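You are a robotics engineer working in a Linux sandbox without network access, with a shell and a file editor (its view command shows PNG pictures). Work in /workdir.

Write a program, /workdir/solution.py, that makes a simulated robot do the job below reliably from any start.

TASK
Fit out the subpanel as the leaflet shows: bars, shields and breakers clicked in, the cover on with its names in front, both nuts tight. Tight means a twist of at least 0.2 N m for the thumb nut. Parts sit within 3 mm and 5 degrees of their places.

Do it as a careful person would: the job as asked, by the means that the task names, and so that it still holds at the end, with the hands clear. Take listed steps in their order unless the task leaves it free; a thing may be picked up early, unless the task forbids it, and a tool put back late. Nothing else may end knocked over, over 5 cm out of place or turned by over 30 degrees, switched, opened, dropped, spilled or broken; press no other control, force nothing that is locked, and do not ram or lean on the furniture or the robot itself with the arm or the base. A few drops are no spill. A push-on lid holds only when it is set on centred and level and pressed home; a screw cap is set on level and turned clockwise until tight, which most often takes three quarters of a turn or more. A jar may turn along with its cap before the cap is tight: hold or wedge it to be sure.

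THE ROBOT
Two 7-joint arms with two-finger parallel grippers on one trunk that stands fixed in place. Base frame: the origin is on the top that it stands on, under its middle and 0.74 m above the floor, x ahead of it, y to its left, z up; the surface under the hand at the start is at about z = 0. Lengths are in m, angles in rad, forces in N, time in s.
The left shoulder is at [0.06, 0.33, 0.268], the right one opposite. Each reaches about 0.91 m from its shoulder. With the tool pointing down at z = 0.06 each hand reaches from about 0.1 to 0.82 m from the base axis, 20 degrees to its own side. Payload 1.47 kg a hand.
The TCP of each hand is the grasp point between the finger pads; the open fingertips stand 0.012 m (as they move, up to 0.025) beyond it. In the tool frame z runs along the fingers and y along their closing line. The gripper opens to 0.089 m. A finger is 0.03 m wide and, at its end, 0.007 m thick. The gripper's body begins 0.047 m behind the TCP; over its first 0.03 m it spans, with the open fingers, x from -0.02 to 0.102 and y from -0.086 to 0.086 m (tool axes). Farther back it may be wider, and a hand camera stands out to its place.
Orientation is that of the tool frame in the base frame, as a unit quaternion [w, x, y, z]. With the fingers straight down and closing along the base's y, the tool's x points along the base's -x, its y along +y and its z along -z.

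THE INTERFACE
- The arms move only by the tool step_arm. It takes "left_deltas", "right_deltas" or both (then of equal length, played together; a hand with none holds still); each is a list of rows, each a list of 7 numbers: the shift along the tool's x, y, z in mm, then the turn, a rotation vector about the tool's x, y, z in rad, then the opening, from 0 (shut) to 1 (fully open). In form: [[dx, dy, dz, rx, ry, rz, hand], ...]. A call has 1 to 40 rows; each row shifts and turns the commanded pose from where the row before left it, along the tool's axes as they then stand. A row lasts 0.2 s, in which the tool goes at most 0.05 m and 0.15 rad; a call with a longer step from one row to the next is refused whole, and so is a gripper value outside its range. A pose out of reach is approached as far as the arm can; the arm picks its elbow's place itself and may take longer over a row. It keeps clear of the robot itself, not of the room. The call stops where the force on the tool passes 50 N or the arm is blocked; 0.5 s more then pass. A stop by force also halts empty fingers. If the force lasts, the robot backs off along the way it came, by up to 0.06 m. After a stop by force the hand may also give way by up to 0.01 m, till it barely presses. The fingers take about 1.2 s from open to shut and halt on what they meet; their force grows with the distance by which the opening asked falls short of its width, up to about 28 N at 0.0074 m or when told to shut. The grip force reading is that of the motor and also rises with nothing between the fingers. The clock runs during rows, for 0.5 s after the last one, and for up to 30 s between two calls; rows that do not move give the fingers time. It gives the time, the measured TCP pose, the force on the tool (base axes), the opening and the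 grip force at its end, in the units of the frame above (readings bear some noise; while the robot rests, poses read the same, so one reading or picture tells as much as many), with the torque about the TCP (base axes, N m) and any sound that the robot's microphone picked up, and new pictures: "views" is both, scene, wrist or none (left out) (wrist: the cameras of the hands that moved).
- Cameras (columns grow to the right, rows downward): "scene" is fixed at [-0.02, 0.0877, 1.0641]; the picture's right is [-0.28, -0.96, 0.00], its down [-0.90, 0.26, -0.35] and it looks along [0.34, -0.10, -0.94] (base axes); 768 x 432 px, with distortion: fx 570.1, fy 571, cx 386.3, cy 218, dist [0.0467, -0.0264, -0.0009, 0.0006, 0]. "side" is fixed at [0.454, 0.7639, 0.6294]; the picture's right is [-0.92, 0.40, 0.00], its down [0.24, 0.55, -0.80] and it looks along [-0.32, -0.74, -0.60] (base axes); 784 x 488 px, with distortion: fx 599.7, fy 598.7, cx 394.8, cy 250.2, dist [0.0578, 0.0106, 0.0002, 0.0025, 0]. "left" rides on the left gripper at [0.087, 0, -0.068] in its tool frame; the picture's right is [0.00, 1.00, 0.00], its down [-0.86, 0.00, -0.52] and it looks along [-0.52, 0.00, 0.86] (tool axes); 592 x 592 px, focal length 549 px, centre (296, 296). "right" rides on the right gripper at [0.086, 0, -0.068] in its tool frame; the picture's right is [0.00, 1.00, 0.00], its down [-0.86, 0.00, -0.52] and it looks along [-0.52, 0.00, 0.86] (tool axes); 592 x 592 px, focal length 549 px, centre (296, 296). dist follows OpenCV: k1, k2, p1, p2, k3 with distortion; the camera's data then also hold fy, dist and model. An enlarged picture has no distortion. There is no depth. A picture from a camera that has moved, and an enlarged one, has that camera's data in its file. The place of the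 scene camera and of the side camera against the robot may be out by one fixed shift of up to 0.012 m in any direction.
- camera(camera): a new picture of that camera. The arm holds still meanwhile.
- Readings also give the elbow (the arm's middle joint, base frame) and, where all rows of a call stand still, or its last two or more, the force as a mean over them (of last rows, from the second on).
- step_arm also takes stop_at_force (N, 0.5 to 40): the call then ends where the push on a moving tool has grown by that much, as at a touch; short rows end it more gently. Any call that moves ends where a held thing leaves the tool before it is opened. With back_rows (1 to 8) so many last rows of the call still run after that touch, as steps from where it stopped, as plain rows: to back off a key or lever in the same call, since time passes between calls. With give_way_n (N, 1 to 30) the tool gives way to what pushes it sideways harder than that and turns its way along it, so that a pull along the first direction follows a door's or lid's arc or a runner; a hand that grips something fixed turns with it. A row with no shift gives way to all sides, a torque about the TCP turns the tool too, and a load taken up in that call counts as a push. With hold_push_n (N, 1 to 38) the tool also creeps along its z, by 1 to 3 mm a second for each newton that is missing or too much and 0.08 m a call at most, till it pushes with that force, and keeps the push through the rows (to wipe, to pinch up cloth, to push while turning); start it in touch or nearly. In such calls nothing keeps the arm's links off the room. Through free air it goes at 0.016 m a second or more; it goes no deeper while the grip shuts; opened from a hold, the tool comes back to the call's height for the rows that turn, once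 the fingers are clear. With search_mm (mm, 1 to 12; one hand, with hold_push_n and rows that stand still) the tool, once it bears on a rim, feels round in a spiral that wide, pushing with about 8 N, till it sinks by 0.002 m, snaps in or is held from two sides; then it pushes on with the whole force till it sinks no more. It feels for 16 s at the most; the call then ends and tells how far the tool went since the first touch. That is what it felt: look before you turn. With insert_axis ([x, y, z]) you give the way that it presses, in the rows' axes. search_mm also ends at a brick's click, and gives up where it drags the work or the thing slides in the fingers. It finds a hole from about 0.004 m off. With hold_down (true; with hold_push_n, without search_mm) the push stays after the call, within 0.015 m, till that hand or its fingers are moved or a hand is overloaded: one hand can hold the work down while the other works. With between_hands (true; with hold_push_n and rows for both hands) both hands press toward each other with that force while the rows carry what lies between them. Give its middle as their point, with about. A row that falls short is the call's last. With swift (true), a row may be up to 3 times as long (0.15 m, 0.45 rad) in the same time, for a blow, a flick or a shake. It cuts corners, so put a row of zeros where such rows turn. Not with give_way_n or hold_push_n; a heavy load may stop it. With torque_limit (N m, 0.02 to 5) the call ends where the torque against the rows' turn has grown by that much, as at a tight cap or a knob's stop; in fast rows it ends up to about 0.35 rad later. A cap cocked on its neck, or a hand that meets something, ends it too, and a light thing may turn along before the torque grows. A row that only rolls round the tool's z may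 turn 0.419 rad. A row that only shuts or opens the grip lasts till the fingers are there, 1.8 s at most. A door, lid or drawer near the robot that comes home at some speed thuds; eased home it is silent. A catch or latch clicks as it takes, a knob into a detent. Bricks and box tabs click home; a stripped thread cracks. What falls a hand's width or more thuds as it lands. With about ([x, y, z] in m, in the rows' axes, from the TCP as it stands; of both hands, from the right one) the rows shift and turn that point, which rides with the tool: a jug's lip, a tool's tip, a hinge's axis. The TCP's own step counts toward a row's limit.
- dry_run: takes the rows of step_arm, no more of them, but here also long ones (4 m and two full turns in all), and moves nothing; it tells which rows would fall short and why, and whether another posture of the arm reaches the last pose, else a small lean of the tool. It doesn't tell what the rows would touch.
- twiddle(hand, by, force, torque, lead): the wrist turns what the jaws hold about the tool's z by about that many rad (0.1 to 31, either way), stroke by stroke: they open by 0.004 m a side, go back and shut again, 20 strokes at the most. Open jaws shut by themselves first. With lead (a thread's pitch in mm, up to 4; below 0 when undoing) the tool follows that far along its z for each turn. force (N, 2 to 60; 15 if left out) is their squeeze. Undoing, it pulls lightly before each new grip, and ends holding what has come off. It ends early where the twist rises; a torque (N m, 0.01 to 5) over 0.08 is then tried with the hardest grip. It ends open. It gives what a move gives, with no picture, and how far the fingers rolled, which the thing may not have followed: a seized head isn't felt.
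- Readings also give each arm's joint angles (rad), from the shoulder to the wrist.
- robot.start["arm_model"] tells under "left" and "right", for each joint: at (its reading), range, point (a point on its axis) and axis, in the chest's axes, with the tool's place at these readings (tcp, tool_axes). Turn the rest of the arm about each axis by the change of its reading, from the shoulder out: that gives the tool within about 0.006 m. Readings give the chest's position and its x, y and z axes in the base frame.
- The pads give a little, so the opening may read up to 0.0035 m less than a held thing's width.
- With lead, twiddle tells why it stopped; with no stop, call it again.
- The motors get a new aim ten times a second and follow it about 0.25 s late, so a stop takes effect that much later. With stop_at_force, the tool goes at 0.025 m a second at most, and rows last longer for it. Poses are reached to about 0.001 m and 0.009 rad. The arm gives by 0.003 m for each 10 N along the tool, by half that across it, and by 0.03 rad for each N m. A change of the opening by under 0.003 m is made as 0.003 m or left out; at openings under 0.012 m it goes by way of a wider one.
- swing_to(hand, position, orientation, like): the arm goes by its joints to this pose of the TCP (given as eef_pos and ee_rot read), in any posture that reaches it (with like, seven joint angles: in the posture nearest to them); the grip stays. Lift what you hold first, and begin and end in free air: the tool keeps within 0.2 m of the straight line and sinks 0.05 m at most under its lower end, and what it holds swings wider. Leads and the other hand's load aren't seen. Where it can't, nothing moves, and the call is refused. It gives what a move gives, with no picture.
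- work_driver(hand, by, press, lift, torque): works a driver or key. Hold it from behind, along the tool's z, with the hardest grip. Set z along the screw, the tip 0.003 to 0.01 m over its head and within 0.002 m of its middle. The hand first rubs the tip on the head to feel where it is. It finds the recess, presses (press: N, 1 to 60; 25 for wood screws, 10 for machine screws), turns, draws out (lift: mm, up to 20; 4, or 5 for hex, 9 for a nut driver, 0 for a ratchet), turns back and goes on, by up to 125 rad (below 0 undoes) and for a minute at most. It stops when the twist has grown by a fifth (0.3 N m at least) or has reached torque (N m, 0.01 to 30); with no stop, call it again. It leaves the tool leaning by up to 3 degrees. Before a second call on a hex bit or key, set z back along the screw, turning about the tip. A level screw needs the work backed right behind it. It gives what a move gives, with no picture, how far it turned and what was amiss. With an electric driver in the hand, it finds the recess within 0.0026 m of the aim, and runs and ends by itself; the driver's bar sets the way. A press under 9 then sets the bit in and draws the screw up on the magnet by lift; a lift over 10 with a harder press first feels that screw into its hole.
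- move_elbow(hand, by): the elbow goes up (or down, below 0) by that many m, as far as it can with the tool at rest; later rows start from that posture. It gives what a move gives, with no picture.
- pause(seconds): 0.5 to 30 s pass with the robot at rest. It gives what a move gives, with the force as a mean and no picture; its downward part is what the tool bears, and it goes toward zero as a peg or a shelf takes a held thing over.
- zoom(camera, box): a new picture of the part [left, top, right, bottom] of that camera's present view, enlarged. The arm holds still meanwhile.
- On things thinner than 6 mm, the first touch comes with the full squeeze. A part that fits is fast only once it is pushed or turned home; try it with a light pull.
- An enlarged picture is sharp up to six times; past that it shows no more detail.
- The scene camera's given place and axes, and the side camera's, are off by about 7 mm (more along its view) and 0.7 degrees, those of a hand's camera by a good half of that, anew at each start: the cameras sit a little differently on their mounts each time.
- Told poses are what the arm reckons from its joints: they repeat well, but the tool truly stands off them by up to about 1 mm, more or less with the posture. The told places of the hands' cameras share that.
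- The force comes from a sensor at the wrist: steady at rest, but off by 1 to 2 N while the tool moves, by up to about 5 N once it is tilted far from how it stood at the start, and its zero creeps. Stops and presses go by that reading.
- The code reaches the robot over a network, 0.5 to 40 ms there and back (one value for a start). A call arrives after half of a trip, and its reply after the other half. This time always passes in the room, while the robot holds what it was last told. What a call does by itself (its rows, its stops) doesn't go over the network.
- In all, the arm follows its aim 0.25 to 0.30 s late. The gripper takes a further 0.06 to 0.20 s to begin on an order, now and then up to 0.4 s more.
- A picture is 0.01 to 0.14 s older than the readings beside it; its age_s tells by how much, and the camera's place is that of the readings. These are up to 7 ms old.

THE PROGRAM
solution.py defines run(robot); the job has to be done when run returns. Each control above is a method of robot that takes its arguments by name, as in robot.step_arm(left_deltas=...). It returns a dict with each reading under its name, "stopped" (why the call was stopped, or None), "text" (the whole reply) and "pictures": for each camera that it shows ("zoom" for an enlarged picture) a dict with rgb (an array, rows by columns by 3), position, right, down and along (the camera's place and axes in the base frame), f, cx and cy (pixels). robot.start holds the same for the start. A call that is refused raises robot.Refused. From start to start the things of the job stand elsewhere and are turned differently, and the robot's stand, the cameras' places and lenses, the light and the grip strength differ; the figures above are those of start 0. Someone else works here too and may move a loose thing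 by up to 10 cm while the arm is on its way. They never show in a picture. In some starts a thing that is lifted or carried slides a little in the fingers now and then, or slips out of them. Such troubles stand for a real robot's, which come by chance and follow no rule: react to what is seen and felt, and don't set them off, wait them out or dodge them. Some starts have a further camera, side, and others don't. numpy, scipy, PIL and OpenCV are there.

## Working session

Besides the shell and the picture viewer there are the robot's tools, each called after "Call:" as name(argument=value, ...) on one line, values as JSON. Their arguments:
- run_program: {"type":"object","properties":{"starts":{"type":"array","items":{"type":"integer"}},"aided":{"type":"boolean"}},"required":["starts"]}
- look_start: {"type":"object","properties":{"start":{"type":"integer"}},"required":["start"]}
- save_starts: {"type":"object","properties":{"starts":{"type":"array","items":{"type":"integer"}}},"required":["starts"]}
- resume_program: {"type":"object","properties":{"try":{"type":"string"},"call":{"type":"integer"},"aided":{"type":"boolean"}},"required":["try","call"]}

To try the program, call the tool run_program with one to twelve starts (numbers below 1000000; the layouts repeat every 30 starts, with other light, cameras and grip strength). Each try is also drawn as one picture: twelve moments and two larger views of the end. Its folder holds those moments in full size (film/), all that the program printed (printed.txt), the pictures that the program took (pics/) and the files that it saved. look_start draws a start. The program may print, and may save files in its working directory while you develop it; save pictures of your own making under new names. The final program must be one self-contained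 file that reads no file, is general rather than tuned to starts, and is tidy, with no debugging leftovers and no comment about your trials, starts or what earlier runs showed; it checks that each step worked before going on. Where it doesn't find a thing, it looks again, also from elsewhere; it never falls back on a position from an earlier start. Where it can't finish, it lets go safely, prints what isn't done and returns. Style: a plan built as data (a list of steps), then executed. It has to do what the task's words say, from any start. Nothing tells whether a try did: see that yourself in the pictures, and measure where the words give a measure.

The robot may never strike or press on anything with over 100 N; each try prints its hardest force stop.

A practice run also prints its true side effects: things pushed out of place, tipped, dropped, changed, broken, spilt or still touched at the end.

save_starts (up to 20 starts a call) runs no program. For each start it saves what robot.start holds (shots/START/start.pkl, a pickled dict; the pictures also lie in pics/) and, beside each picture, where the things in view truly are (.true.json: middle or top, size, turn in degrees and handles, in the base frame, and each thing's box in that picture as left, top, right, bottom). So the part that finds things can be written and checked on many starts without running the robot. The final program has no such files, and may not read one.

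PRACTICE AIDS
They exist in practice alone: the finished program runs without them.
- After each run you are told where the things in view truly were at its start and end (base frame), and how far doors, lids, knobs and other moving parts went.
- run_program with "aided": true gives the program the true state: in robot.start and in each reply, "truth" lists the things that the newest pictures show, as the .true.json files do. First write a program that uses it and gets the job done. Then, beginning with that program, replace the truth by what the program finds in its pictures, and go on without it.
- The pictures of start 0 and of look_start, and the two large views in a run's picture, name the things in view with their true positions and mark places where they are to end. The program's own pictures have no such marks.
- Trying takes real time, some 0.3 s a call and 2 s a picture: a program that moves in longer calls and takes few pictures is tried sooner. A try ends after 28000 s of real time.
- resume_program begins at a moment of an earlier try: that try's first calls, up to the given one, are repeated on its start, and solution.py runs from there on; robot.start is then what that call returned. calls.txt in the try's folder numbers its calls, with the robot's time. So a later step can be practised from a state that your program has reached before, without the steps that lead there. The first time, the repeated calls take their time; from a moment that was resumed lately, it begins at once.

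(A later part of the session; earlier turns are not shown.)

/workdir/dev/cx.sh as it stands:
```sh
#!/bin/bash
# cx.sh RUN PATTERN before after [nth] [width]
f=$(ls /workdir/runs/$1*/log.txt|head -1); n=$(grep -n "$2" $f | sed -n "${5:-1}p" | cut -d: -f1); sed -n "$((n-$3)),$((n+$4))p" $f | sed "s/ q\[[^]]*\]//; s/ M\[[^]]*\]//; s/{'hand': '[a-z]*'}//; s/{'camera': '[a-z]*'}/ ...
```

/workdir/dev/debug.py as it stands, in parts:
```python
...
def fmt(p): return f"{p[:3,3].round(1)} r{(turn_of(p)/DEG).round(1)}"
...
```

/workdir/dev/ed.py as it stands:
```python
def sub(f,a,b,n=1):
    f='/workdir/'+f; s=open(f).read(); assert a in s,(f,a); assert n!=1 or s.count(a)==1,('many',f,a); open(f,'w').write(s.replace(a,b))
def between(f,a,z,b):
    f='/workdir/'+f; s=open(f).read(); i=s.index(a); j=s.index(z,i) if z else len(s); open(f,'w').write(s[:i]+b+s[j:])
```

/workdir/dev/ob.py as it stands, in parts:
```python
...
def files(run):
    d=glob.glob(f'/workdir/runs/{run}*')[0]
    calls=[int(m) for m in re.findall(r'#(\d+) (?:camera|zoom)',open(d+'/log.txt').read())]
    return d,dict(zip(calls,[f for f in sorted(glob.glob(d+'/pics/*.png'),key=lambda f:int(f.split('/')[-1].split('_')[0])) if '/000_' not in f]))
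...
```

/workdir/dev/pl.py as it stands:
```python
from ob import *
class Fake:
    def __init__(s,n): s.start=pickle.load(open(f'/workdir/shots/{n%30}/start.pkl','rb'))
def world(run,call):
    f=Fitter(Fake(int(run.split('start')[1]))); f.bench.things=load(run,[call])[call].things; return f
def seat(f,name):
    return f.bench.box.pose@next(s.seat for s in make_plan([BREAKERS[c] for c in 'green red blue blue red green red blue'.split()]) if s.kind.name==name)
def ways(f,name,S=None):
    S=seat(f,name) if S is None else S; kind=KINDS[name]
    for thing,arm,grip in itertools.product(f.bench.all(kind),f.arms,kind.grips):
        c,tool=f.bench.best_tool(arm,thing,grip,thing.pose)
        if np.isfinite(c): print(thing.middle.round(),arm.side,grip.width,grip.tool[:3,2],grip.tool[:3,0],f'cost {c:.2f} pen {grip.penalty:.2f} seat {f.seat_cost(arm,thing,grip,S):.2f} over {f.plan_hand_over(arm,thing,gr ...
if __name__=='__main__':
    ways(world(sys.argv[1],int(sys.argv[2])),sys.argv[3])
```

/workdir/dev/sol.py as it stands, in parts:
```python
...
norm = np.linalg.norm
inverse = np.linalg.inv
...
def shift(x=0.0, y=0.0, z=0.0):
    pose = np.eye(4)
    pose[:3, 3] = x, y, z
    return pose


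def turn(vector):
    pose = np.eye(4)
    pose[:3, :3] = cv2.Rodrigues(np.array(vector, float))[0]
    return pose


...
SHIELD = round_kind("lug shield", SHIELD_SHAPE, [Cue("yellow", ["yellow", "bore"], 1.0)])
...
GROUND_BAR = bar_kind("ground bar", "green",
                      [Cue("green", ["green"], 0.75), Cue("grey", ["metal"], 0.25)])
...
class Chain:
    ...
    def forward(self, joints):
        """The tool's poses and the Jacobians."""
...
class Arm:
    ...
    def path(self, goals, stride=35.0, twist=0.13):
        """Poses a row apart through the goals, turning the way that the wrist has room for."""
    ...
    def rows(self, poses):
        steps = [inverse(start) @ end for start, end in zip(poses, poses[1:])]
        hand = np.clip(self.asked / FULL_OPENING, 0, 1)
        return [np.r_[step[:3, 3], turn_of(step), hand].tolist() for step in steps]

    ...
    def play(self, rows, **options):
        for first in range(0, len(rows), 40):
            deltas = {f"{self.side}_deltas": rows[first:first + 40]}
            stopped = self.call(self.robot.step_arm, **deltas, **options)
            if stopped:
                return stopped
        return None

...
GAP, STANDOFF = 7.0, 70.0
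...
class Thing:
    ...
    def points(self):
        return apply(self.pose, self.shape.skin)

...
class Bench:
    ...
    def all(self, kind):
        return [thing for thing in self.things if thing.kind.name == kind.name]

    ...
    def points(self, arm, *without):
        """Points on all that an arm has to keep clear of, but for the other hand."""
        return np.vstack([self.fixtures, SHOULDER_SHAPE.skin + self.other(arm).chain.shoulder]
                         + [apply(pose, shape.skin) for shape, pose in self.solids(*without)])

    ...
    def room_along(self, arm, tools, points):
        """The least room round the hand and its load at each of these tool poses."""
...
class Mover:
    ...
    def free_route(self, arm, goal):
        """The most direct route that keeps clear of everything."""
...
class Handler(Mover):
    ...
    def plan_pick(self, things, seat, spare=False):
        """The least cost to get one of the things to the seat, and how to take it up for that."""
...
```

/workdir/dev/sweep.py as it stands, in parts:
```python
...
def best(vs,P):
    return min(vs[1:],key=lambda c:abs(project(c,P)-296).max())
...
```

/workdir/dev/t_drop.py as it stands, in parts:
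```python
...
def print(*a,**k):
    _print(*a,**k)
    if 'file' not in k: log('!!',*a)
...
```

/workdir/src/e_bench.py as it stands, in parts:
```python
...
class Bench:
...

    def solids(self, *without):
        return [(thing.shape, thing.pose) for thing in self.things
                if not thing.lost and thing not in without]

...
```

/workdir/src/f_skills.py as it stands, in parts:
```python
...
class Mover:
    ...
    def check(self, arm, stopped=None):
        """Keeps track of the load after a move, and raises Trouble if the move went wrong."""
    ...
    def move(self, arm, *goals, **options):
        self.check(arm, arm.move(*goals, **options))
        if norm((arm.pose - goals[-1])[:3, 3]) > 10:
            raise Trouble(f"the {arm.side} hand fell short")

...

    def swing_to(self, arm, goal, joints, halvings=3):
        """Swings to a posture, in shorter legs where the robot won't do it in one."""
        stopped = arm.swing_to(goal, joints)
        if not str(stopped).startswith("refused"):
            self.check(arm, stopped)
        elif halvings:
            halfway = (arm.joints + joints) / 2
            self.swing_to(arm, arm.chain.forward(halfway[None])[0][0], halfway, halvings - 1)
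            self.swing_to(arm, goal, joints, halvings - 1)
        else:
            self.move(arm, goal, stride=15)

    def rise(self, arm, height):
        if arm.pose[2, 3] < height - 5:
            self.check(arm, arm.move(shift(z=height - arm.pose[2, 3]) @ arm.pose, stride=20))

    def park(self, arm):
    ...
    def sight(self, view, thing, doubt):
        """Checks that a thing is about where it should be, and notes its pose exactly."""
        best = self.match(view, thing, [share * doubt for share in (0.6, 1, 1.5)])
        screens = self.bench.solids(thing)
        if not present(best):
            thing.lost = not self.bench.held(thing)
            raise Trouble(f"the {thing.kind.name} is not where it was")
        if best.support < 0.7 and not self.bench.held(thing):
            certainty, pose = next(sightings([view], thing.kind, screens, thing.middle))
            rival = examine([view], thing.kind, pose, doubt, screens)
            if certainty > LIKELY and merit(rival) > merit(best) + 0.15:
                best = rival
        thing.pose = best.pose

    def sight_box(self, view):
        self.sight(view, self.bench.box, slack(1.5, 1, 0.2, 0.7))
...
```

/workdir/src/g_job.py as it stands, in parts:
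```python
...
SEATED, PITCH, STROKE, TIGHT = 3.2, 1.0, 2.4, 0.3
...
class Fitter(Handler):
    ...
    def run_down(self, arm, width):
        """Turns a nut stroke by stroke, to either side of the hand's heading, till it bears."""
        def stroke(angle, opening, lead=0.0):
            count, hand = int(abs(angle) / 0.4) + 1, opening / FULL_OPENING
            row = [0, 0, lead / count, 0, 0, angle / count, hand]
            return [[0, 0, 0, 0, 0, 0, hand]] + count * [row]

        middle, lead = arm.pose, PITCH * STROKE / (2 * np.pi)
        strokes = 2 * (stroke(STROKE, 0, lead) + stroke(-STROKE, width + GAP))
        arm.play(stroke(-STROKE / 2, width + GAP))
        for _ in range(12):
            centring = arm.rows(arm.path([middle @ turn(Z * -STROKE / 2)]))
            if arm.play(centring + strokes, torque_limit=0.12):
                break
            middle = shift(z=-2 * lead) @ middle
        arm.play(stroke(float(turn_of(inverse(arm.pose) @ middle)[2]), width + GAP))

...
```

Call:
run_program(starts=[23,24,25,27], aided=true)

```text
start 23: the program ran to its end; ended at 3912 s after 1582 calls; force stops 0; side effects: sp nut2 on the floor; picture: runs/031_start23/film.png
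truly, at the start (base frame, m): subpanel box middle [0.315, 0.02, 0.036], turned -83.0 degrees; panel cover middle [0.356, 0.308, 0.037], turned -87.0 degrees; neutral bar middle [0.195, 0.252, 0.015], turned 47.0 degrees; ground bar middle [0.208, 0.355, 0.02], turned -87.0 degrees; lug shield middle [0.212, -0.207, 0.019], turned -86.0 degrees; lug shield middle [0.216, -0.267, 0.019], turned -86.0 degrees; thirty amp breaker middle [0.411, -0.253, 0.039], turned -86.0 degrees; twenty amp breaker middle [0.302, -0.322, 0.039], turned -86.0 degrees; fifteen amp breaker middle [0.419, -0.377, 0.039], turned -86.0 degrees; fifteen amp breaker middle [0.294, -0.199, 0.039], turned -86.0 degrees; twenty amp breaker middle [0.406, -0.191, 0.039], turned -86.0 degrees; thirty amp breaker middle [0.298, -0.261, 0.039], turned -86.0 degrees; twenty amp breaker middle [0.415, -0.315, 0.039], turned -86.0 degrees; fifteen amp breaker middle [0.306, -0.384, 0.039], turned -86.0 degrees; thumb nut middle [0.22, -0.327, 0.017], turned -86.0 degrees; thumb nut middle [0.226, -0.404, 0.017], turned 5.0 degrees
truly, at the end (base frame, m): subpanel box middle [0.315, 0.02, 0.036], turned -83.0 degrees; panel cover middle [0.314, 0.02, 0.068], turned -84.0 degrees; neutral bar middle [0.247, 0.079, 0.033], turned -83.0 degrees; ground bar middle [0.258, -0.023, 0.033], turned -84.0 degrees; lug shield middle [0.37, 0.062, 0.032], turned 68.0 degrees; lug shield middle [0.378, -0.008, 0.032], turned -73.0 degrees; thirty amp breaker middle [0.319, -0.018, 0.044], turned -83.0 degrees; twenty amp breaker middle [0.322, -0.043, 0.044], turned -83.0 degrees; fifteen amp breaker middle [0.325, -0.068, 0.044], turned -84.0 degrees; fifteen amp breaker middle [0.31, 0.058, 0.044], turned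 -83.0 degrees; twenty amp breaker middle [0.316, 0.008, 0.044], turned -84.0 degrees; thirty amp breaker middle [0.305, 0.109, 0.044], turned -83.0 degrees; twenty amp breaker middle [0.307, 0.083, 0.044], turned -83.0 degrees; fifteen amp breaker middle [0.313, 0.033, 0.044], turned -83.0 degrees; thumb nut middle [0.367, 0.13, 0.067], turned -12.0 degrees; thumb nut middle [-0.851, -0.084, -0.727], turned 141.0 degrees
ground bar in the green socket: the ground bar is not in the fingers
shield on lug 1: the lug shield is not in the fingers
shield on lug 2: the lug shield is not in the fingers
30 A breaker in slot 1: the 30 A breaker is not in the fingers
20 A breaker in slot 2: the 20 A breaker is not in the fingers
20 A breaker in slot 7: the 20 A breaker is not in the fingers
cover on: the cover is not in the fingers
nut 1 tight: the thumb nut is not in the fingers
nut 1 tight: the nut is not tight
nut 1 tight: the nut is not tight
nut 2 tight: the thumb nut is not in the fingers
nut 2 tight: not found: thumb nut
nut 2 tight: not found: thumb nut
nut 2 tight: not found: thumb nut
nut 2 tight: not found: thumb nut
nut 2 tight: not found: thumb nut
nut 2 tight: not found: thumb nut
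nut 2 tight: not found: thumb nut
Stopping: nut 2 tight failed 8 times.
Not done: nut 2 tight

start 24: the program ran to its end; ended at 4145 s after 1731 calls; force stops 0; side effects: sp nut2 on the floor; picture: runs/031_start24/film.png
truly, at the start (base frame, m): subpanel box middle [0.314, 0.026, 0.036], turned -86.0 degrees; panel cover middle [0.343, 0.296, 0.037], turned -90.0 degrees; neutral bar middle [0.198, 0.242, 0.02], turned -90.0 degrees; ground bar middle [0.192, 0.366, 0.015], turned 50.0 degrees; lug shield middle [0.218, -0.215, 0.019], turned -86.0 degrees; lug shield middle [0.23, -0.29, 0.019], turned 171.0 degrees; thirty amp breaker middle [0.417, -0.26, 0.039], turned -86.0 degrees; twenty amp breaker middle [0.308, -0.33, 0.039], turned -86.0 degrees; fifteen amp breaker middle [0.425, -0.384, 0.039], turned -86.0 degrees; fifteen amp breaker middle [0.292, -0.216, 0.021], turned -82.0 degrees; twenty amp breaker middle [0.412, -0.198, 0.039], turned -86.0 degrees; thirty amp breaker middle [0.304, -0.268, 0.039], turned -86.0 degrees; twenty amp breaker middle [0.421, -0.322, 0.039], turned -86.0 degrees; fifteen amp breaker middle [0.33, -0.4, 0.021], turned -55.0 degrees; thumb nut middle [0.222, -0.344, 0.017], turned -108.0 degrees; thumb nut middle [0.231, -0.394, 0.017], turned -86.0 degrees
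truly, at the end (base frame, m): 
neutral bar in the white socket: the neutral bar is not in the fingers
shield on lug 1: the lug shield is not in the fingers
shield on lug 2: the lug shield is not in the fingers
30 A breaker in slot 1: the 30 A breaker is not in the fingers
15 A breaker in slot 3: the 15 A breaker is not in the fingers
15 A breaker in slot 4: the left hand has no free way
20 A breaker in slot 5: the 20 A breaker does not go into its seat
30 A breaker in slot 6: the 30 A breaker is not in the fingers
nut 1 tight: the thumb nut is not in the fingers
nut 1 tight: not found: thumb nut
nut 1 tight: not found: thumb nut
nut 1 tight: not found: thumb nut
nut 1 tight: not found: thumb nut
nut 1 tight: not found: thumb nut
nut 1 tight: not found: thumb nut
nut 1 tight: not found: thumb nut
Stopping: nut 1 tight failed 8 times.
Not done: nut 1 tight; nut 2 tight

start 25: the program ran to its end; ended at 1643 s after 707 calls; force stops 0; side effects: none; picture: runs/031_start25/film.png
truly, at the start (base frame, m): subpanel box middle [0.324, 0.014, 0.036], turned 18.0 degrees; panel cover middle [0.361, 0.288, 0.037], turned -90.0 degrees; neutral bar middle [0.216, 0.233, 0.02], turned -90.0 degrees; ground bar middle [0.203, 0.323, 0.015], turned -55.0 degrees; lug shield middle [0.206, -0.191, 0.019], turned -10.0 degrees; lug shield middle [0.207, -0.257, 0.019], turned -31.0 degrees; thirty amp breaker middle [0.416, -0.253, 0.039], turned -92.0 degrees; twenty amp breaker middle [0.301, -0.31, 0.039], turned -92.0 degrees; fifteen amp breaker middle [0.411, -0.376, 0.039], turned -92.0 degrees; fifteen amp breaker middle [0.306, -0.186, 0.039], turned -92.0 degrees; twenty amp breaker middle [0.419, -0.191, 0.039], turned -92.0 degrees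; thirty amp breaker middle [0.303, -0.248, 0.039], turned -92.0 degrees; twenty amp breaker middle [0.413, -0.314, 0.039], turned -92.0 degrees; fifteen amp breaker middle [0.298, -0.371, 0.039], turned -92.0 degrees; thumb nut middle [0.219, -0.305, 0.017], turned -92.0 degrees; thumb nut middle [0.216, -0.365, 0.017], turned -92.0 degrees
truly, at the end (base frame, m): subpanel box middle [0.324, 0.014, 0.036], turned 17.0 degrees; panel cover middle [0.324, 0.014, 0.068], turned 17.0 degrees; neutral bar middle [0.279, -0.064, 0.033], turned 18.0 degrees; ground bar middle [0.377, -0.033, 0.033], turned 18.0 degrees; lug shield middle [0.273, 0.061, 0.032], turned -6.0 degrees; lug shield middle [0.34, 0.082, 0.032], turned 106.0 degrees; thirty amp breaker middle [0.36, 0.026, 0.044], turned 17.0 degrees; twenty amp breaker middle [0.385, 0.033, 0.044], turned 17.0 degrees; fifteen amp breaker middle [0.409, 0.041, 0.044], turned 17.0 degrees; fifteen amp breaker middle [0.288, 0.003, 0.044], turned 17.0 degrees; twenty amp breaker middle [0.264, -0.005, 0.044], turned 17.0 degrees; thirty amp breaker middle [0.239, -0.012, 0.044], turned 17.0 degrees; twenty amp breaker middle [0.336, 0.018, 0.044], turned 17.0 degrees; fifteen amp breaker middle [0.312, 0.011, 0.044], turned 17.0 degrees; thumb nut middle [0.442, -0.016, 0.067], turned -50.0 degrees; thumb nut middle [0.207, 0.045, 0.067], turned -71.0 degrees
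neutral bar in the white socket: the neutral bar is not in the fingers
shield on lug 1: the lug shield is not in the fingers
shield on lug 2: the lug shield is not in the fingers
shield on lug 2: the lug shield is not where it was
nut 1 tight: the thumb nut is not in the fingers
nut 1 tight: the nut is not tight
nut 2 tight: the thumb nut is not in the fingers
nut 2 tight: the nut is not tight
nut 2 tight: the nut is not tight
The subpanel is fitted out.

start 27: the program ran to its end; ended at 953 s after 475 calls; force stops 1, the hardest at 177 N; side effects: none; picture: runs/031_start27/film.png
truly, at the start (base frame, m): subpanel box middle [0.315, 0.111, 0.036], turned 26.0 degrees; panel cover middle [0.326, 0.406, 0.037], turned -87.0 degrees; neutral bar middle [0.184, 0.344, 0.02], turned -87.0 degrees; ground bar middle [0.185, 0.472, 0.015], turned 143.0 degrees; lug shield middle [0.199, -0.094, 0.019], turned -86.0 degrees; lug shield middle [0.207, -0.163, 0.019], turned -80.0 degrees; thirty amp breaker middle [0.398, -0.139, 0.039], turned -86.0 degrees; twenty amp breaker middle [0.29, -0.209, 0.039], turned -86.0 degrees; fifteen amp breaker middle [0.407, -0.262, 0.039], turned -86.0 degrees; fifteen amp breaker middle [0.281, -0.085, 0.039], turned -86.0 degrees; twenty amp breaker middle [0.393, -0.077, 0.039], turned -86.0 degrees; thirty amp breaker middle [0.285, -0.147, 0.039], turned -86.0 degrees; twenty amp breaker middle [0.402, -0.2, 0.039], turned -86.0 degrees; fifteen amp breaker middle [0.294, -0.27, 0.039], turned -86.0 degrees; thumb nut middle [0.208, -0.213, 0.017], turned -86.0 degrees; thumb nut middle [0.212, -0.273, 0.017], turned -86.0 degrees
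truly, at the end (base frame, m): subpanel box middle [0.317, 0.105, 0.036], turned 24.0 degrees; panel cover middle [0.326, 0.406, 0.037], turned -87.0 degrees; neutral bar middle [0.281, 0.023, 0.033], turned 24.0 degrees; ground bar middle [0.375, 0.063, 0.033], turned -156.0 degrees; lug shield middle [0.325, 0.174, 0.032], turned -60.0 degrees; lug shield middle [0.261, 0.146, 0.032], turned -106.0 degrees; thirty amp breaker middle [0.398, -0.139, 0.039], turned -86.0 degrees; twenty amp breaker middle [0.301, -0.42, 0.012], turned -136.0 degrees; fifteen amp breaker middle [0.407, -0.262, 0.039], turned -86.0 degrees; fifteen amp breaker middle [0.281, -0.085, 0.039], turned -86.0 degrees; twenty amp breaker middle [0.393, -0.077, 0.039], turned -86.0 degrees; thirty amp breaker middle [0.236, 0.069, 0.044], turned 23.0 degrees; twenty amp breaker middle [0.402, -0.2, 0.039], turned -86.0 degrees; fifteen amp breaker middle [0.294, -0.27, 0.039], turned -86.0 degrees; thumb nut middle [0.208, -0.213, 0.017], turned -86.0 degrees; thumb nut middle [0.212, -0.273, 0.017], turned -86.0 degrees
neutral bar in the white socket: the neutral bar is not in the fingers
shield on lug 1: the left arm was stopped (stopped (left hand): the force on the tool passed its limit at 177 N (the readings are from after the stop); the commanded pose is now the measured one)
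shield on lug 1: the lug shield is not in the fingers
shield on lug 2: the lug shield is not in the fingers
20 A breaker in slot 2: the 20 A breaker is not in the fingers
20 A breaker in slot 2: the 20 A breaker lies another way
20 A breaker in slot 2: the 20 A breaker lies another way
20 A breaker in slot 2: the 20 A breaker lies another way
20 A breaker in slot 2: the 20 A breaker lies another way
20 A breaker in slot 2: the 20 A breaker lies another way
20 A breaker in slot 2: the 20 A breaker lies another way
20 A breaker in slot 2: the 20 A breaker lies another way
Stopping: 20 A breaker in slot 2 failed 8 times.
Not done: 20 A breaker in slot 2; 15 A breaker in slot 3; 15 A breaker in slot 4; 20 A breaker in slot 5; 30 A breaker in slot 6; 20 A breaker in slot 7; 15 A breaker in slot 8; cover on; nut 1 tight; nut 2 tight
```

```bash
cd /workdir/dev; grep -B9 -A4 -m1 "passed its limit" ../runs/031_start27/log.txt | sed "s/  */ /g; s/{'stops so.*//; s/ M\[[^]]*\]//" | cut -c1-210; ./cx.sh 031_start27 "lies another way" 16 0 2 170 | sed "s/{'stops so.*//"; ./cx.sh 031_start27 "lies another way" 8 0 3 170 | sed "s/{'stops so.*//"
```

```text
 #168 step_ r t382.2 p[374. 72.1 62. ] F[-1.4, -1.1, 1.3] o8.0/27.6 q[ 0.91 0.38 -0.01 2.06 0.01 0.72 0.44] {'hold_push_n': 1.5857066510913636} 
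 #169 step_ r t383.7 p[374.8 72.7 62. ] F[0.5, 0.5, -0.3] o14.9/0.1 q[ 0.91 0.38 -0.01 2.05 0.01 0.72 0.44] 
 #170 step_ r t385.1 p[374.9 72.9 131.5] F[0.6, 0.7, -0.4] o14.9/0.1 q[0.91 0.26 0. 2. 0. 0.9 0.44] 
== shield on lug 1 cpu 111
 #171 swing r t391.5 p[ 370.3 -313. 259.8] F[0.4, 0.5, -0.4] o14.9/0.1 q[ 0.05 -0.57 0.01 2.47 0.01 1.25 0.34] {'hand': 'right'} 
 #172 swing r t393.8 p[ 169.6 -700. 229.8] F[0.7, 0.6, -0.7] o14.9/0.1 q[-1.26 -0.28 -0.02 2.33 -0. 1.1 -0.23] {'hand': 'right'} 
 take left lug shield [200. -93. 18.] w 22.599999999992406 dir [ 0. 0. -1.] cpu 115
 #173 step_ l t395.3 p[169.6 699.9 229.8] F[-0.1, 0.3, 0.0] o29.1/0.1 q[-1.26 -0.28 -0.02 2.33 -0.01 1.09 -0.23] 
 #174 step_ l t397.2 p[195.2 603. 249.4] F[0.0, 0.4, 0.0] o29.1/0.2 q[-1.18 -0.59 0.06 2.51 0.04 1.22 -0.09] 
 #175 swing l t399.7 p[374.3 227.4 79.5] F[0.8, 0.4, 0.0] o32.0/0.0 q[ 0.28 -0.06 -0.02 2.57 0.13 0.83 -0.24] {'hand': 'left'} {'stopped': 'stopped (left hand): the force on the tool passed its limit at 177 N (
!! shield on lug 1: the left arm was stopped (stopped (left hand): the force on the tool passed its limit at 177 N (the readings are from after the stop); the commanded pose is now the measured one)
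 #176 step_ l t401.3 p[374.3 228.8 171.4] F[-0.2, 0.5, 0.4] o29.1/0.0 q[ 0.27 -0.26 -0.02 2.45 0.1 1.13 -0.2 ] 
 #177 swing l t404.6 p[171. 700. 230.4] F[0.0, 0.2, 0.2] o29.1/0.0 q[-1.27 -0.28 -0.01 2.32 -0.01 1.1 -0.23] {'hand': 'left'} 
 #178 step_ r t407.2 p[ 169.4 -700.5 229.7] F[0.8, 0.3, -0.4] o88.8/0.1 q[-1.26 -0.28 -0.02 2.33 -0.01 1.09 -0.23] 
 fit 20 A breaker [ 0.01 -0.51 0.07] [0.01 0.05 0.05] 0.80/0.77 ERR [-0.4 0.5 -0.2] tilt 23/22
 fit 20 A breaker [ 0. -0.51 0.08] [0.01 0.04 0.03] 0.80/0.77 ERR [-0.4 0.5 -0.2] tilt 23/22
 fit 20 A breaker [ 0.01 -0.52 0.07] [0. 0.03 0.03] 0.80/0.77 ERR [-0.4 0.5 -0.2] tilt 23/22
 fit 20 A breaker [ 0.01 -0.51 0.07] [0.01 0.05 0.05] 0.80/0.77 ERR [-0.4 0.5 -0.2] tilt 23/22
 take left 20 A breaker [ 280. -190. 180.] w 46 dir [ 0. 0. -1.] cpu 183
 #381 step_ l p[ 303.6 -196.6 327.5] F[-0.3, 0.2, -0.4] o52.8/0.1 
 #382 swing l p[ 261.3 -164.4 330.8] F[-0.4, 0.6, -0.7] o52.8/0.1 
 #383 step_ l p[ 261.3 -164.5 280.3] F[-0.6, 0.5, -0.3] o52.8/0.0 
 #384 pause r p[ 288.3 -202.6 177.9] F[0.8, 0.2, -1.7] o76.0/26.9 {'seconds': 0.5} 
 #385 camera 
 fit 20 A breaker [ 1.4 -1.46 0.22] [-0.42 -0.72 0.17] 0.42/0.57 ERR [ 0.6 -0.8 -0.1] tilt 23/23
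 fit 20 A breaker [ 1.5 -1.58 0.35] [-0.81 -1.03 0.15] 0.43/0.60 ERR [ 0.6 -0.7 -0.1] tilt 23/23
 fit 20 A breaker [ 1.52 -1.6 0.39] [-0.89 -1.1 0.15] 0.43/0.60 ERR [ 0.6 -0.7 -0. ] tilt 23/23
 fit 20 A breaker [ 1.52 -1.45 0.27] [-0.47 -1.02 0.18] 0.70/0.72 ERR [ 0.6 -0.7 -0.1] tilt 23/23
 fit 20 A breaker [ 1.59 -1.52 0.36] [-0.7 -1.22 0.14] 0.72/0.75 ERR [ 0.6 -0.7 -0.1] tilt 23/23
 fit 20 A breaker [ 1.6 -1.53 0.42] [-0.8 -1.28 0.14] 0.72/0.74 ERR [ 0.6 -0.7 -0. ] tilt 23/23
!! 20 A breaker in slot 2: the 20 A breaker lies another way
...
 #400 pause r p[ 289. -202.2 178.3] F[0.8, 0.0, -1.8] o76.0/27.8 {'seconds': 0.5} 
 #401 camera 
 fit 20 A breaker [ 1. -1.87 0.16] [-0.72 -1. 0.12] 0.43/0.58 ERR [ 0.3 -0.5 0.2] tilt 23/23
 fit 20 A breaker [ 1.07 -1.93 0.25] [-0.93 -1.18 0.13] 0.44/0.59 ERR [ 0.3 -0.4 0.2] tilt 23/23
 fit 20 A breaker [ 1.1 -1.96 0.27] [-1. -1.24 0.14] 0.44/0.59 ERR [ 0.3 -0.4 0.2] tilt 23/24
 fit 20 A breaker [ 1.1 -1.83 0.2 ] [-0.69 -1.22 0.19] 0.73/0.73 ERR [ 0.3 -0.4 0.2] tilt 23/23
 fit 20 A breaker [ 1.15 -1.88 0.3 ] [-0.87 -1.37 0.19] 0.73/0.74 ERR [ 0.3 -0.4 0.3] tilt 23/24
 fit 20 A breaker [ 1.17 -1.91 0.32] [-0.93 -1.42 0.19] 0.73/0.74 ERR [ 0.3 -0.4 0.3] tilt 23/24
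!! 20 A breaker in slot 2: the 20 A breaker lies another way
...
```

```bash
cd /workdir/dev; ./cx.sh 031_start25 "nut is not tight" 24 0 1 260 | uniq -w 12;  grep -h twidd ../runs/031_start2[35]/log.txt | sed "s/  */ /g; s/ M\[[^]]*\]//; s/ q\[[^]]*\]//; s/{'hand[^}]*}//" | cut -c1-230
```

```text
 #549 step_ r p[207.2 45. 142.9] F[0.3, 0.4, 0.1] o33.1/0.0 
 #550 step_ r p[206.9 45.1 97.1] F[0.2, 0.3, 0.0] o33.1/0.1 {'stop_at_force': 8} 
 #551 step_ r p[206.9 45.1 97.3] F[0.2, 0.4, 0.3] o25.2/28.1 
 #552 step_ r p[206.9 45.1 97.2] F[0.3, 0.4, 0.2] o33.1/0.0 
 #553 step_ r p[207.4 45.9 97.9] F[0.2, 0.1, 0.1] o33.1/0.0 
 #554 step_ r p[206.9 44.8 95.2] F[0.2, 0.6, 0.0] o32.8/0.0 {'torque_limit': 0.12} 
 #555 step_ r p[206.5 44.7 95. ] F[0.1, 0.4, 0.1] o32.8/0.0 {'torque_limit': 0.12} 
 #556 step_ r p[207.7 44.7 95.7] F[0.4, 0.5, 0.0] o32.8/0.0 {'torque_limit': 0.12} {'stopped': 'stopped in row 9 (right hand): the torque grew by the amount asked'}
 #557 step_ r p[207.4 45.7 96.3] F[0.4, 0.6, 0.0] o32.8/0.0 
 #558 twidd r p[207.8 44.6 96.2] F[0.4, 0.3, 0.0] o40.7/0.0 {'hand': 'right', 'by': 1.2, 'lead': 1.0, 'torque': 0.3} {'fingers rolled': '1.204', 'strokes': '2'}
 #559 twidd r p[207.4 43.8 96. ] F[0.1, 0.6, 0.0] o40.3/0.0 {'hand': 'right', 'by': 1.2, 'lead': 1.0, 'torque': 0.3} {'fingers rolled': '1.204', 'strokes': '2'}
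 #560 twidd r p[207.1 44.3 95.6] F[0.2, 0.5, 0.1] o40.0/0.0 {'hand': 'right', 'by': 1.2, 'lead': 1.0, 'torque': 0.3} {'fingers rolled': '1.204', 'strokes': '2'}
 #561 twidd r p[206.8 44.5 95.7] F[0.2, 0.3, -0.1] o40.3/0.1 {'hand': 'right', 'by': 1.2, 'lead': 1.0, 'torque': 0.3} {'fingers rolled': '1.204', 'strokes': '2'}
 #562 step_ r p[206.8 44.8 165.4] F[0.3, 0.5, 0.1] o32.4/0.1 
 #563 pause r p[206.8 44.9 165.1] F[0.3, 0.6, 0.0] o32.4/0.0 {'seconds': 0.5} 
 #564 camera 
 fit thumb nut [ 0.35 0.28 -0.77] [-0.08 0.1 -0.02] 0.67/0.63 ERR [ 0.4 -0.2 2.8] tilt 0/0
 seen thumb nut [564] 0.73 0.69/0.68 [208 44 75] ERR [ 1.5 -0.9 4.9] tilt 0/0
 fit thumb nut [ 0.02 -0.01 -0.01] [-0.05 -0.08 0.02] 0.69/0.70 ERR [ 1.5 -0.9 4.9] tilt 0/0
!! nut 1 tight: the nut is not tight
...
 #647 twidd r t1292.5 p[367.5 129.7 93.2] F[-0.1, -1.8, -0.4] o40.7/0.0  {'fingers rolled': '1.204', 'strokes': '2'}
 #648 twidd r t1299.8 p[367.2 129.5 92.9] F[0.1, -2.1, -0.5] o40.7/0.1  {'fingers rolled': '1.204', 'strokes': '2'}
 #649 twidd r t1314.1 p[367.3 129.8 92.7] F[-0.3, -1.4, -0.2] o40.3/0.1  {'fingers rolled': '1.204', 'strokes': '2'}
 #650 twidd r t1328.4 p[367.2 129.6 92.8] F[-0.4, -1.8, -0.2] o38.5/0.0  {'fingers rolled': '1.204', 'strokes': '2'}
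 #675 twidd l t1383.3 p[366.6 128.2 91. ] F[1.0, -0.3, 0.0] o38.5/0.0  {'fingers rolled': '1.204', 'strokes': '2'}
 #676 twidd l t1390.9 p[365.7 129.5 90.9] F[1.0, -0.5, 0.1] o38.5/0.1  {'fingers rolled': '1.204', 'strokes': '2'}
 #677 twidd l t1405.2 p[366.2 129.7 90.7] F[0.8, -0.5, 0.0] o38.9/0.0  {'fingers rolled': '1.204', 'strokes': '2'}
 #678 twidd l t1426.6 p[366.9 128.5 90.5] F[0.9, -0.3, 0.1] o40.3/0.1  {'fingers rolled': '1.204', 'strokes': '2'}
 #701 twidd l t1463.2 p[366.7 129. 92.4] F[0.9, -0.4, 0.0] o38.5/0.0  {'fingers rolled': '1.204', 'strokes': '2'}
 #702 twidd l t1470.8 p[366.4 129. 92.7] F[0.9, -0.3, -0.1] o38.5/0.0  {'fingers rolled': '1.204', 'strokes': '2'}
 #703 twidd l t1483.5 p[366. 129.9 92.3] F[0.9, -0.2, 0.0] o38.5/0.0  {'stopped': 'the twist at the wrist rose to the torque asked for', 'fingers rolled': '0.175', 'strokes': '2'}
 #558 twidd r t1150.1 p[207.8 44.6 96.2] F[0.4, 0.3, 0.0] o40.7/0.0  {'fingers rolled': '1.204', 'strokes': '2'}
 #559 twidd r t1158.0 p[207.4 43.8 96. ] F[0.1, 0.6, 0.0] o40.3/0.0  {'fingers rolled': '1.204', 'strokes': '2'}
 #560 twidd r t1172.5 p[207.1 44.3 95.6] F[0.2, 0.5, 0.1] o40.0/0.0  {'fingers rolled': '1.204', 'strokes': '2'}
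 #561 twidd r t1194.0 p[206.8 44.5 95.7] F[0.2, 0.3, -0.1] o40.3/0.1  {'fingers rolled': '1.204', 'strokes': '2'}
 #587 twidd l t1269.5 p[206.5 44.4 91.5] F[-0.9, 0.6, -1.5] o38.9/0.1  {'fingers rolled': '1.204', 'strokes': '2'}
 #588 twidd l t1277.1 p[206.6 44.9 91.3] F[-0.7, 0.3, -1.4] o38.9/0.1  {'fingers rolled': '1.204', 'strokes': '2'}
 #589 twidd l t1291.5 p[207.1 44.8 90.9] F[-1.2, 0.3, -1.3] o39.2/0.1  {'fingers rolled': '1.204', 'strokes': '2'}
 #590 twidd l t1311.7 p[207.1 44.7 90.2] F[-0.9, 0.4, -1.3] o38.5/0.1  {'stopped': 'the twist at the wrist rose to the torque asked for', 'fingers rolled': '0.332', 'strokes': '2'}
 #647 twidd r t1445.4 p[442.5 -16.1 93.3] F[0.5, 0.3, 0.1] o40.7/0.0  {'fingers rolled': '1.204', 'strokes': '2'}
 #648 twidd r t1453.0 p[441.8 -16.4 94. ] F[0.0, 0.2, 0.1] o40.7/0.2  {'fingers rolled': '1.204', 'strokes': '2'}
 #649 twidd r t1467.4 p[441.8 -16.1 93.9] F[0.2, 0.1, -0.1] o40.0/0.1  {'fingers rolled': '1.204', 'strokes': '2'}
 #650 twidd r t1489.0 p[442.1 -16.2 93.7] F[0.1, 0.1, 0.3] o40.3/0.0  {'fingers rolled': '1.204', 'strokes': '2'}
 #674 twidd r t1539.9 p[442.4 -15.8 91.7] F[0.2, 0.1, 0.3] o38.9/0.2  {'fingers rolled': '1.204', 'strokes': '2'}
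 #675 twidd r t1547.5 p[442. -16.3 91.5] F[0.5, 0.2, 0.0] o38.5/0.1  {'fingers rolled': '1.204', 'strokes': '2'}
 #676 twidd r t1561.6 p[441.9 -15.9 91. ] F[0.6, 0.0, 0.1] o38.9/0.0  {'fingers rolled': '1.204', 'strokes': '2'}
 #677 twidd r t1584.6 p[441.7 -15.1 90.6] F[0.2, 0.0, 0.0] o39.6/0.1  {'fingers rolled': '1.204', 'strokes': '3'}
 #700 twidd r t1633.1 p[441.4 -15.7 89.5] F[0.4, 0.1, -0.2] o39.6/0.1  {'stopped': 'the twist at the wrist rose to the torque asked for', 'fingers rolled': '0.698', 'strokes': '2'}
```

```bash
cd /workdir/dev; grep -E "^17[3-5]\b" ../runs/031_start27/calls.txt | cut -c1-420; cat > q.py <<'E'
from pl import *
run='031_start27'; d,F=files(run); c=max(k for k in F if k<173); f=world(run,c)
f.bench.things=[t for t in f.bench.things if t.kind is not GROUND_BAR]
def put(arm,q,op):
    p=arm.chain.forward(np.array([q]))[0][0]; arm.reply={f'{arm.side}_eef_pos':p[:3,3]/1000,f'{arm.side}_ee_rot':np.roll(Rotation.from_matrix(p[:3,:3]).as_quat(),1),f'{arm.side}_opening':op/1000,f'{arm.side}_joint angles':q}
for a in f.arms: put(a,[-1.26,-0.28,-0.02,2.33,-0.01,1.09,-0.23],29)
cost,(arm,th,g,tool)=f.plan_pick(f.bench.all(SHIELD),seat(f,'lug shield')); print(arm.side,fmt(tool))
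stops,Q=f.free_route(arm,tool@shift(z=-STANDOFF)); print([s[:3,3] for s in stops]); print(Q)
L=np.linspace(Q[0],Q[1],15); T=arm.chain.forward(L)[0]
for q,t,r in zip(L,T,f.bench.room_along(arm,T,f.bench.points(arm))): print(q,t[:3,3].round(),round(r))
E
python3 q.py
```

```text
173 395.3 s step_arm
174 397.2 s step_arm
175 399.7 s swing_to
left [199.9 -93.5  37.7] r[ 143.26 -108.95   -0.06]
[array([195.61, 603.33, 248.39]), array([199.92, -93.49, 107.73])]
[[-1.11 -0.59  0.    2.51 -0.    1.22 -0.06]
 [ 1.25  0.1   0.    2.3   0.    0.74 -0.05]]
[-1.11 -0.59  0.    2.51 -0.    1.22 -0.06] [196. 603. 248.] 25
[-0.94 -0.54  0.    2.5  -0.    1.18 -0.06] [247. 586. 242.] 25
[-0.77 -0.49  0.    2.48 -0.    1.15 -0.06] [295. 559. 235.] 25
[-0.6  -0.44  0.    2.47 -0.    1.12 -0.06] [340. 523. 228.] 25
[-0.43 -0.39  0.    2.45 -0.    1.08 -0.06] [379. 478. 220.] 25
[-0.27 -0.34  0.    2.44 -0.    1.05 -0.06] [410. 425. 211.] 25
[-0.1  -0.29  0.    2.42 -0.    1.01 -0.06] [431. 366. 202.] 25
[ 0.07 -0.25  0.    2.41 -0.    0.98 -0.06] [443. 303. 192.] 25
[ 0.24 -0.2   0.    2.39 -0.    0.95 -0.05] [443. 236. 182.] 25
[ 0.41 -0.15  0.    2.38 -0.    0.91 -0.05] [430. 170. 171.] 25
[ 0.58 -0.1   0.    2.36 -0.    0.88 -0.05] [406. 105. 159.] 25
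[ 0.75 -0.05  0.    2.34  0.    0.84 -0.05] [370.  44. 147.] 25
[ 0.91  0.    0.    2.33  0.    0.81 -0.05] [323. -11. 134.] 25
[ 1.08  0.05  0.    2.31  0.    0.78 -0.05] [265. -57. 121.] 25
[ 1.25  0.1   0.    2.3   0.    0.74 -0.05] [200. -93. 108.] 25
```

```bash
cd /workdir/dev; python3 - <<'E'
from ed import *
between('src/f_skills.py','''    def swing_to(self''','''    def rise(''','''    def swing_to(self, arm, goal, joints, halvings=3):
        """Swings to a posture, in legs so nearly straight that the robot makes no detour."""
        tools = arm.chain.forward(np.linspace(arm.joints, joints, 9))[0]
        bow = (tools - np.linspace(tools[0], tools[-1], 9))[:, :3, 3]
        if norm(bow, axis=1).max() < 130 and bow[:, 2].min() > -25:
            stopped = arm.swing_to(goal, joints)
            if not str(stopped).startswith("refused"):
                self.check(arm, stopped)
                return
        if halvings:
            self.swing_to(arm, tools[4], (arm.joints + joints) / 2, halvings - 1)
            self.swing_to(arm, goal, joints, halvings - 1)
        else:
            self.move(arm, goal, stride=15)

''')
sub('src/f_skills.py','''                best = rival
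        thing.pose = best.pose
''','''                best = rival
        self.bench.note(thing, best.pose)
''')
sub('src/f_skills.py','''            thing.pose = best.pose
            arm.grip = arm.grip._replace(tool=inverse(best.pose) @ arm.pose)
''','''            self.bench.note(thing, best.pose)
''')
sub('src/e_bench.py','''    def solids(self''','''    def note(self, thing, pose):
        """Notes where a thing was seen, and so how it sits in a hand that holds it."""
        thing.pose = pose
        for arm in self.arms:
            if arm.load is thing:
                arm.grip = arm.grip._replace(tool=inverse(pose) @ arm.pose)

    def solids(self''')
sub('src/g_job.py','''            centring = arm.rows(arm.path([middle @ turn(Z * -STROKE / 2)]))
            if arm.play(centring + strokes, torque_limit=0.12):
''','''            arm.move(middle @ turn(Z * -STROKE / 2))
            if arm.play(strokes, torque_limit=0.12):
''')
E
./cx.sh 031_start24 "no free way" 7 4 1 250 | uniq -w 12; ./cx.sh 031_start24 "does not go into" 14 0 1 300 | uniq -w 12; for r in 23 24; do grep -A3 "DROP thumb" ../runs/031_start$r/log.txt | grep DROP | tail -1; done; grep -h -E "set_down|DROP lug|found lug|found thumb|take.*(lug|thumb)" ../runs/031_start2[3457]/log.txt | sed 's/  */ /g; s/ w [0-9.]*//; s/ cpu.*//' | grep -B2 -A1 set_down | cut -c1-90 | head -30
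```

```text
 fit 15 A breaker [ 1.08 0.92 -1.74] [ 1.47 -1.36 0.07] 0.80/0.77 ERR [ 2.5 0. -2.3] tilt 163/163
 #497 step_ l p[ 150.3 -155.7 59.4] F[0.6, -0.3, -0.2] o32.5/0.1 
 #498 step_ l p[ 193.1 -153.4 47.5] F[0.4, -0.1, 0.3] o32.5/0.1 {'stop_at_force': 8} 
 #499 step_ l p[ 193.1 -153.5 47.5] F[0.4, 0.0, 0.5] o24.5/27.8 
 #500 step_ l p[ 192.7 -153.8 57.7] F[0.4, 0.0, -1.4] o24.5/28.1 {'stop_at_force': 9} 
 #501 step_ l p[ 193.2 -153.6 117.6] F[0.3, 0.0, -1.0] o24.5/27.5 
 hand_over [288.6 202.3 154. ] r[ 14.4 -27.7 53.7]
!! 15 A breaker in slot 4: the left hand has no free way
 #502 step_ l p[ 192.9 -153.3 170.3] F[0.6, 0.0, -0.9] o24.5/27.8 
 #503 step_ l p[266.3 -85.4 189.8] F[0.5, -0.1, -0.9] o24.5/28.1 
 #504 swing l p[330. 470. 199.5] F[0.3, 0.0, -1.3] o24.5/27.5 
 #505 step_ r p[ 169.8 -700. 229.9] F[0.4, 0.6, 0.8] o88.6/0.0 
...
 fit 20 A breaker [-0.28 -0.13 0.22] [ 0.04 0.14 -0.23] 0.85/0.61 ERR [ 0.6 -1.7 -0.5] tilt 0/0
 fit box [-0.21 -0.36 -0.04] [0.02 0.01 0.01] 0.61/0.71 ERR [ 0.8 -0.9 1.4] tilt 0/0
 #547 step_ r p[316.2 4.8 145. ] F[0.3, 0.6, -0.3] o45.8/27.2 
 #548 step_ r p[316.1 5.4 89.6] F[0.2, -0.7, 0.4] o45.8/27.2 {'stop_at_force': 8} 
 #549 step_ r p[316.4 5.5 87.3] F[0.5, -2.4, 0.8] o45.8/27.7 {'stop_at_force': 5} 
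 DROP 20 A breaker [316. 12. 51.]
 #550 step_ r p[316.5 6.2 87.4] F[0.4, 0.6, 0.8] o51.1/0.3 
 #551 step_ r p[316.5 6.2 87.5] F[0.4, 0.6, 1.1] o45.8/27.5 
 #552 step_ r p[317. 6.7 87.6] F[0.1, 0.6, 1.8] o45.8/27.0 {'hold_push_n': 10, 'search_mm': 4} {'stopped': 'stopped in row 10 (right hand): it sank and bears again, or is held from two sides', 'the right tool went since the first touch': '[0.0004, 0.0002, 0.0002]'}
!! 20 A breaker in slot 5: the 20 A breaker does not go into its seat
...
  DROP thumb nut [ -27. -514.   83.]
  DROP thumb nut [ 242. -390.  145.]
 found lug shield [ 216.7 -267.2 18.3] ERR [ 0.7 -0.2 -0.7] tilt 0/0
 found thumb nut [ 220.5 -327.3 16. ] ERR [ 0.5 -0.3 -1. ] tilt 0/0
 set_down
 take right lug shield [ 212. -207. 17.] dir [ 0.21 0. -0.98]
--
 take left thumb nut [367. 129. 69.] dir [ 0. 0. -1.]
 take right thumb nut [ -66. -484. 12.] dir [ 0.87 0. -0.5 ]
 set_down
 found lug shield [ 217.8 -215.4 17.2] ERR [-0.2 -0.4 -1.8] tilt 0/0
--
 found lug shield [ 230.4 -290.9 18.5] ERR [ 0.4 -0.9 -0.5] tilt 0/0
 found thumb nut [ 221.9 -344.8 16.5] ERR [-0.1 -0.8 -0.5] tilt 0/0
 set_down
 take right lug shield [ 218. -215. 17.] dir [ 0.21 0. -0.98]
--
 take right lug shield [ 230. -291. 18.] dir [ 0.21 0. -0.98]
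 take left lug shield [ 330. -134. 11.] dir [0. 0. 1.]
 set_down
 DROP lug shield [ 381. -134. 99.]
 found lug shield [467.2 -54.3 11. ] ERR [ 0.2 -0.3 1. ] tilt 180/180
 take right lug shield [467. -54. 11.] dir [-0.5 0. 0.87]
 set_down
 take right lug shield [ 400. -547. 8.] dir [1. 0. 0.]
 set_down
 take right lug shield [ 241. -519. 9.] dir [ 0.87 0. -0.5 ]
 set_down
 take right lug shield [ 357. -562. 7.] dir [ 0. 0. -1.]
 set_down
 take right thumb nut [ 230. -395. 17.] dir [ 0.21 0. -0.98]
--
```

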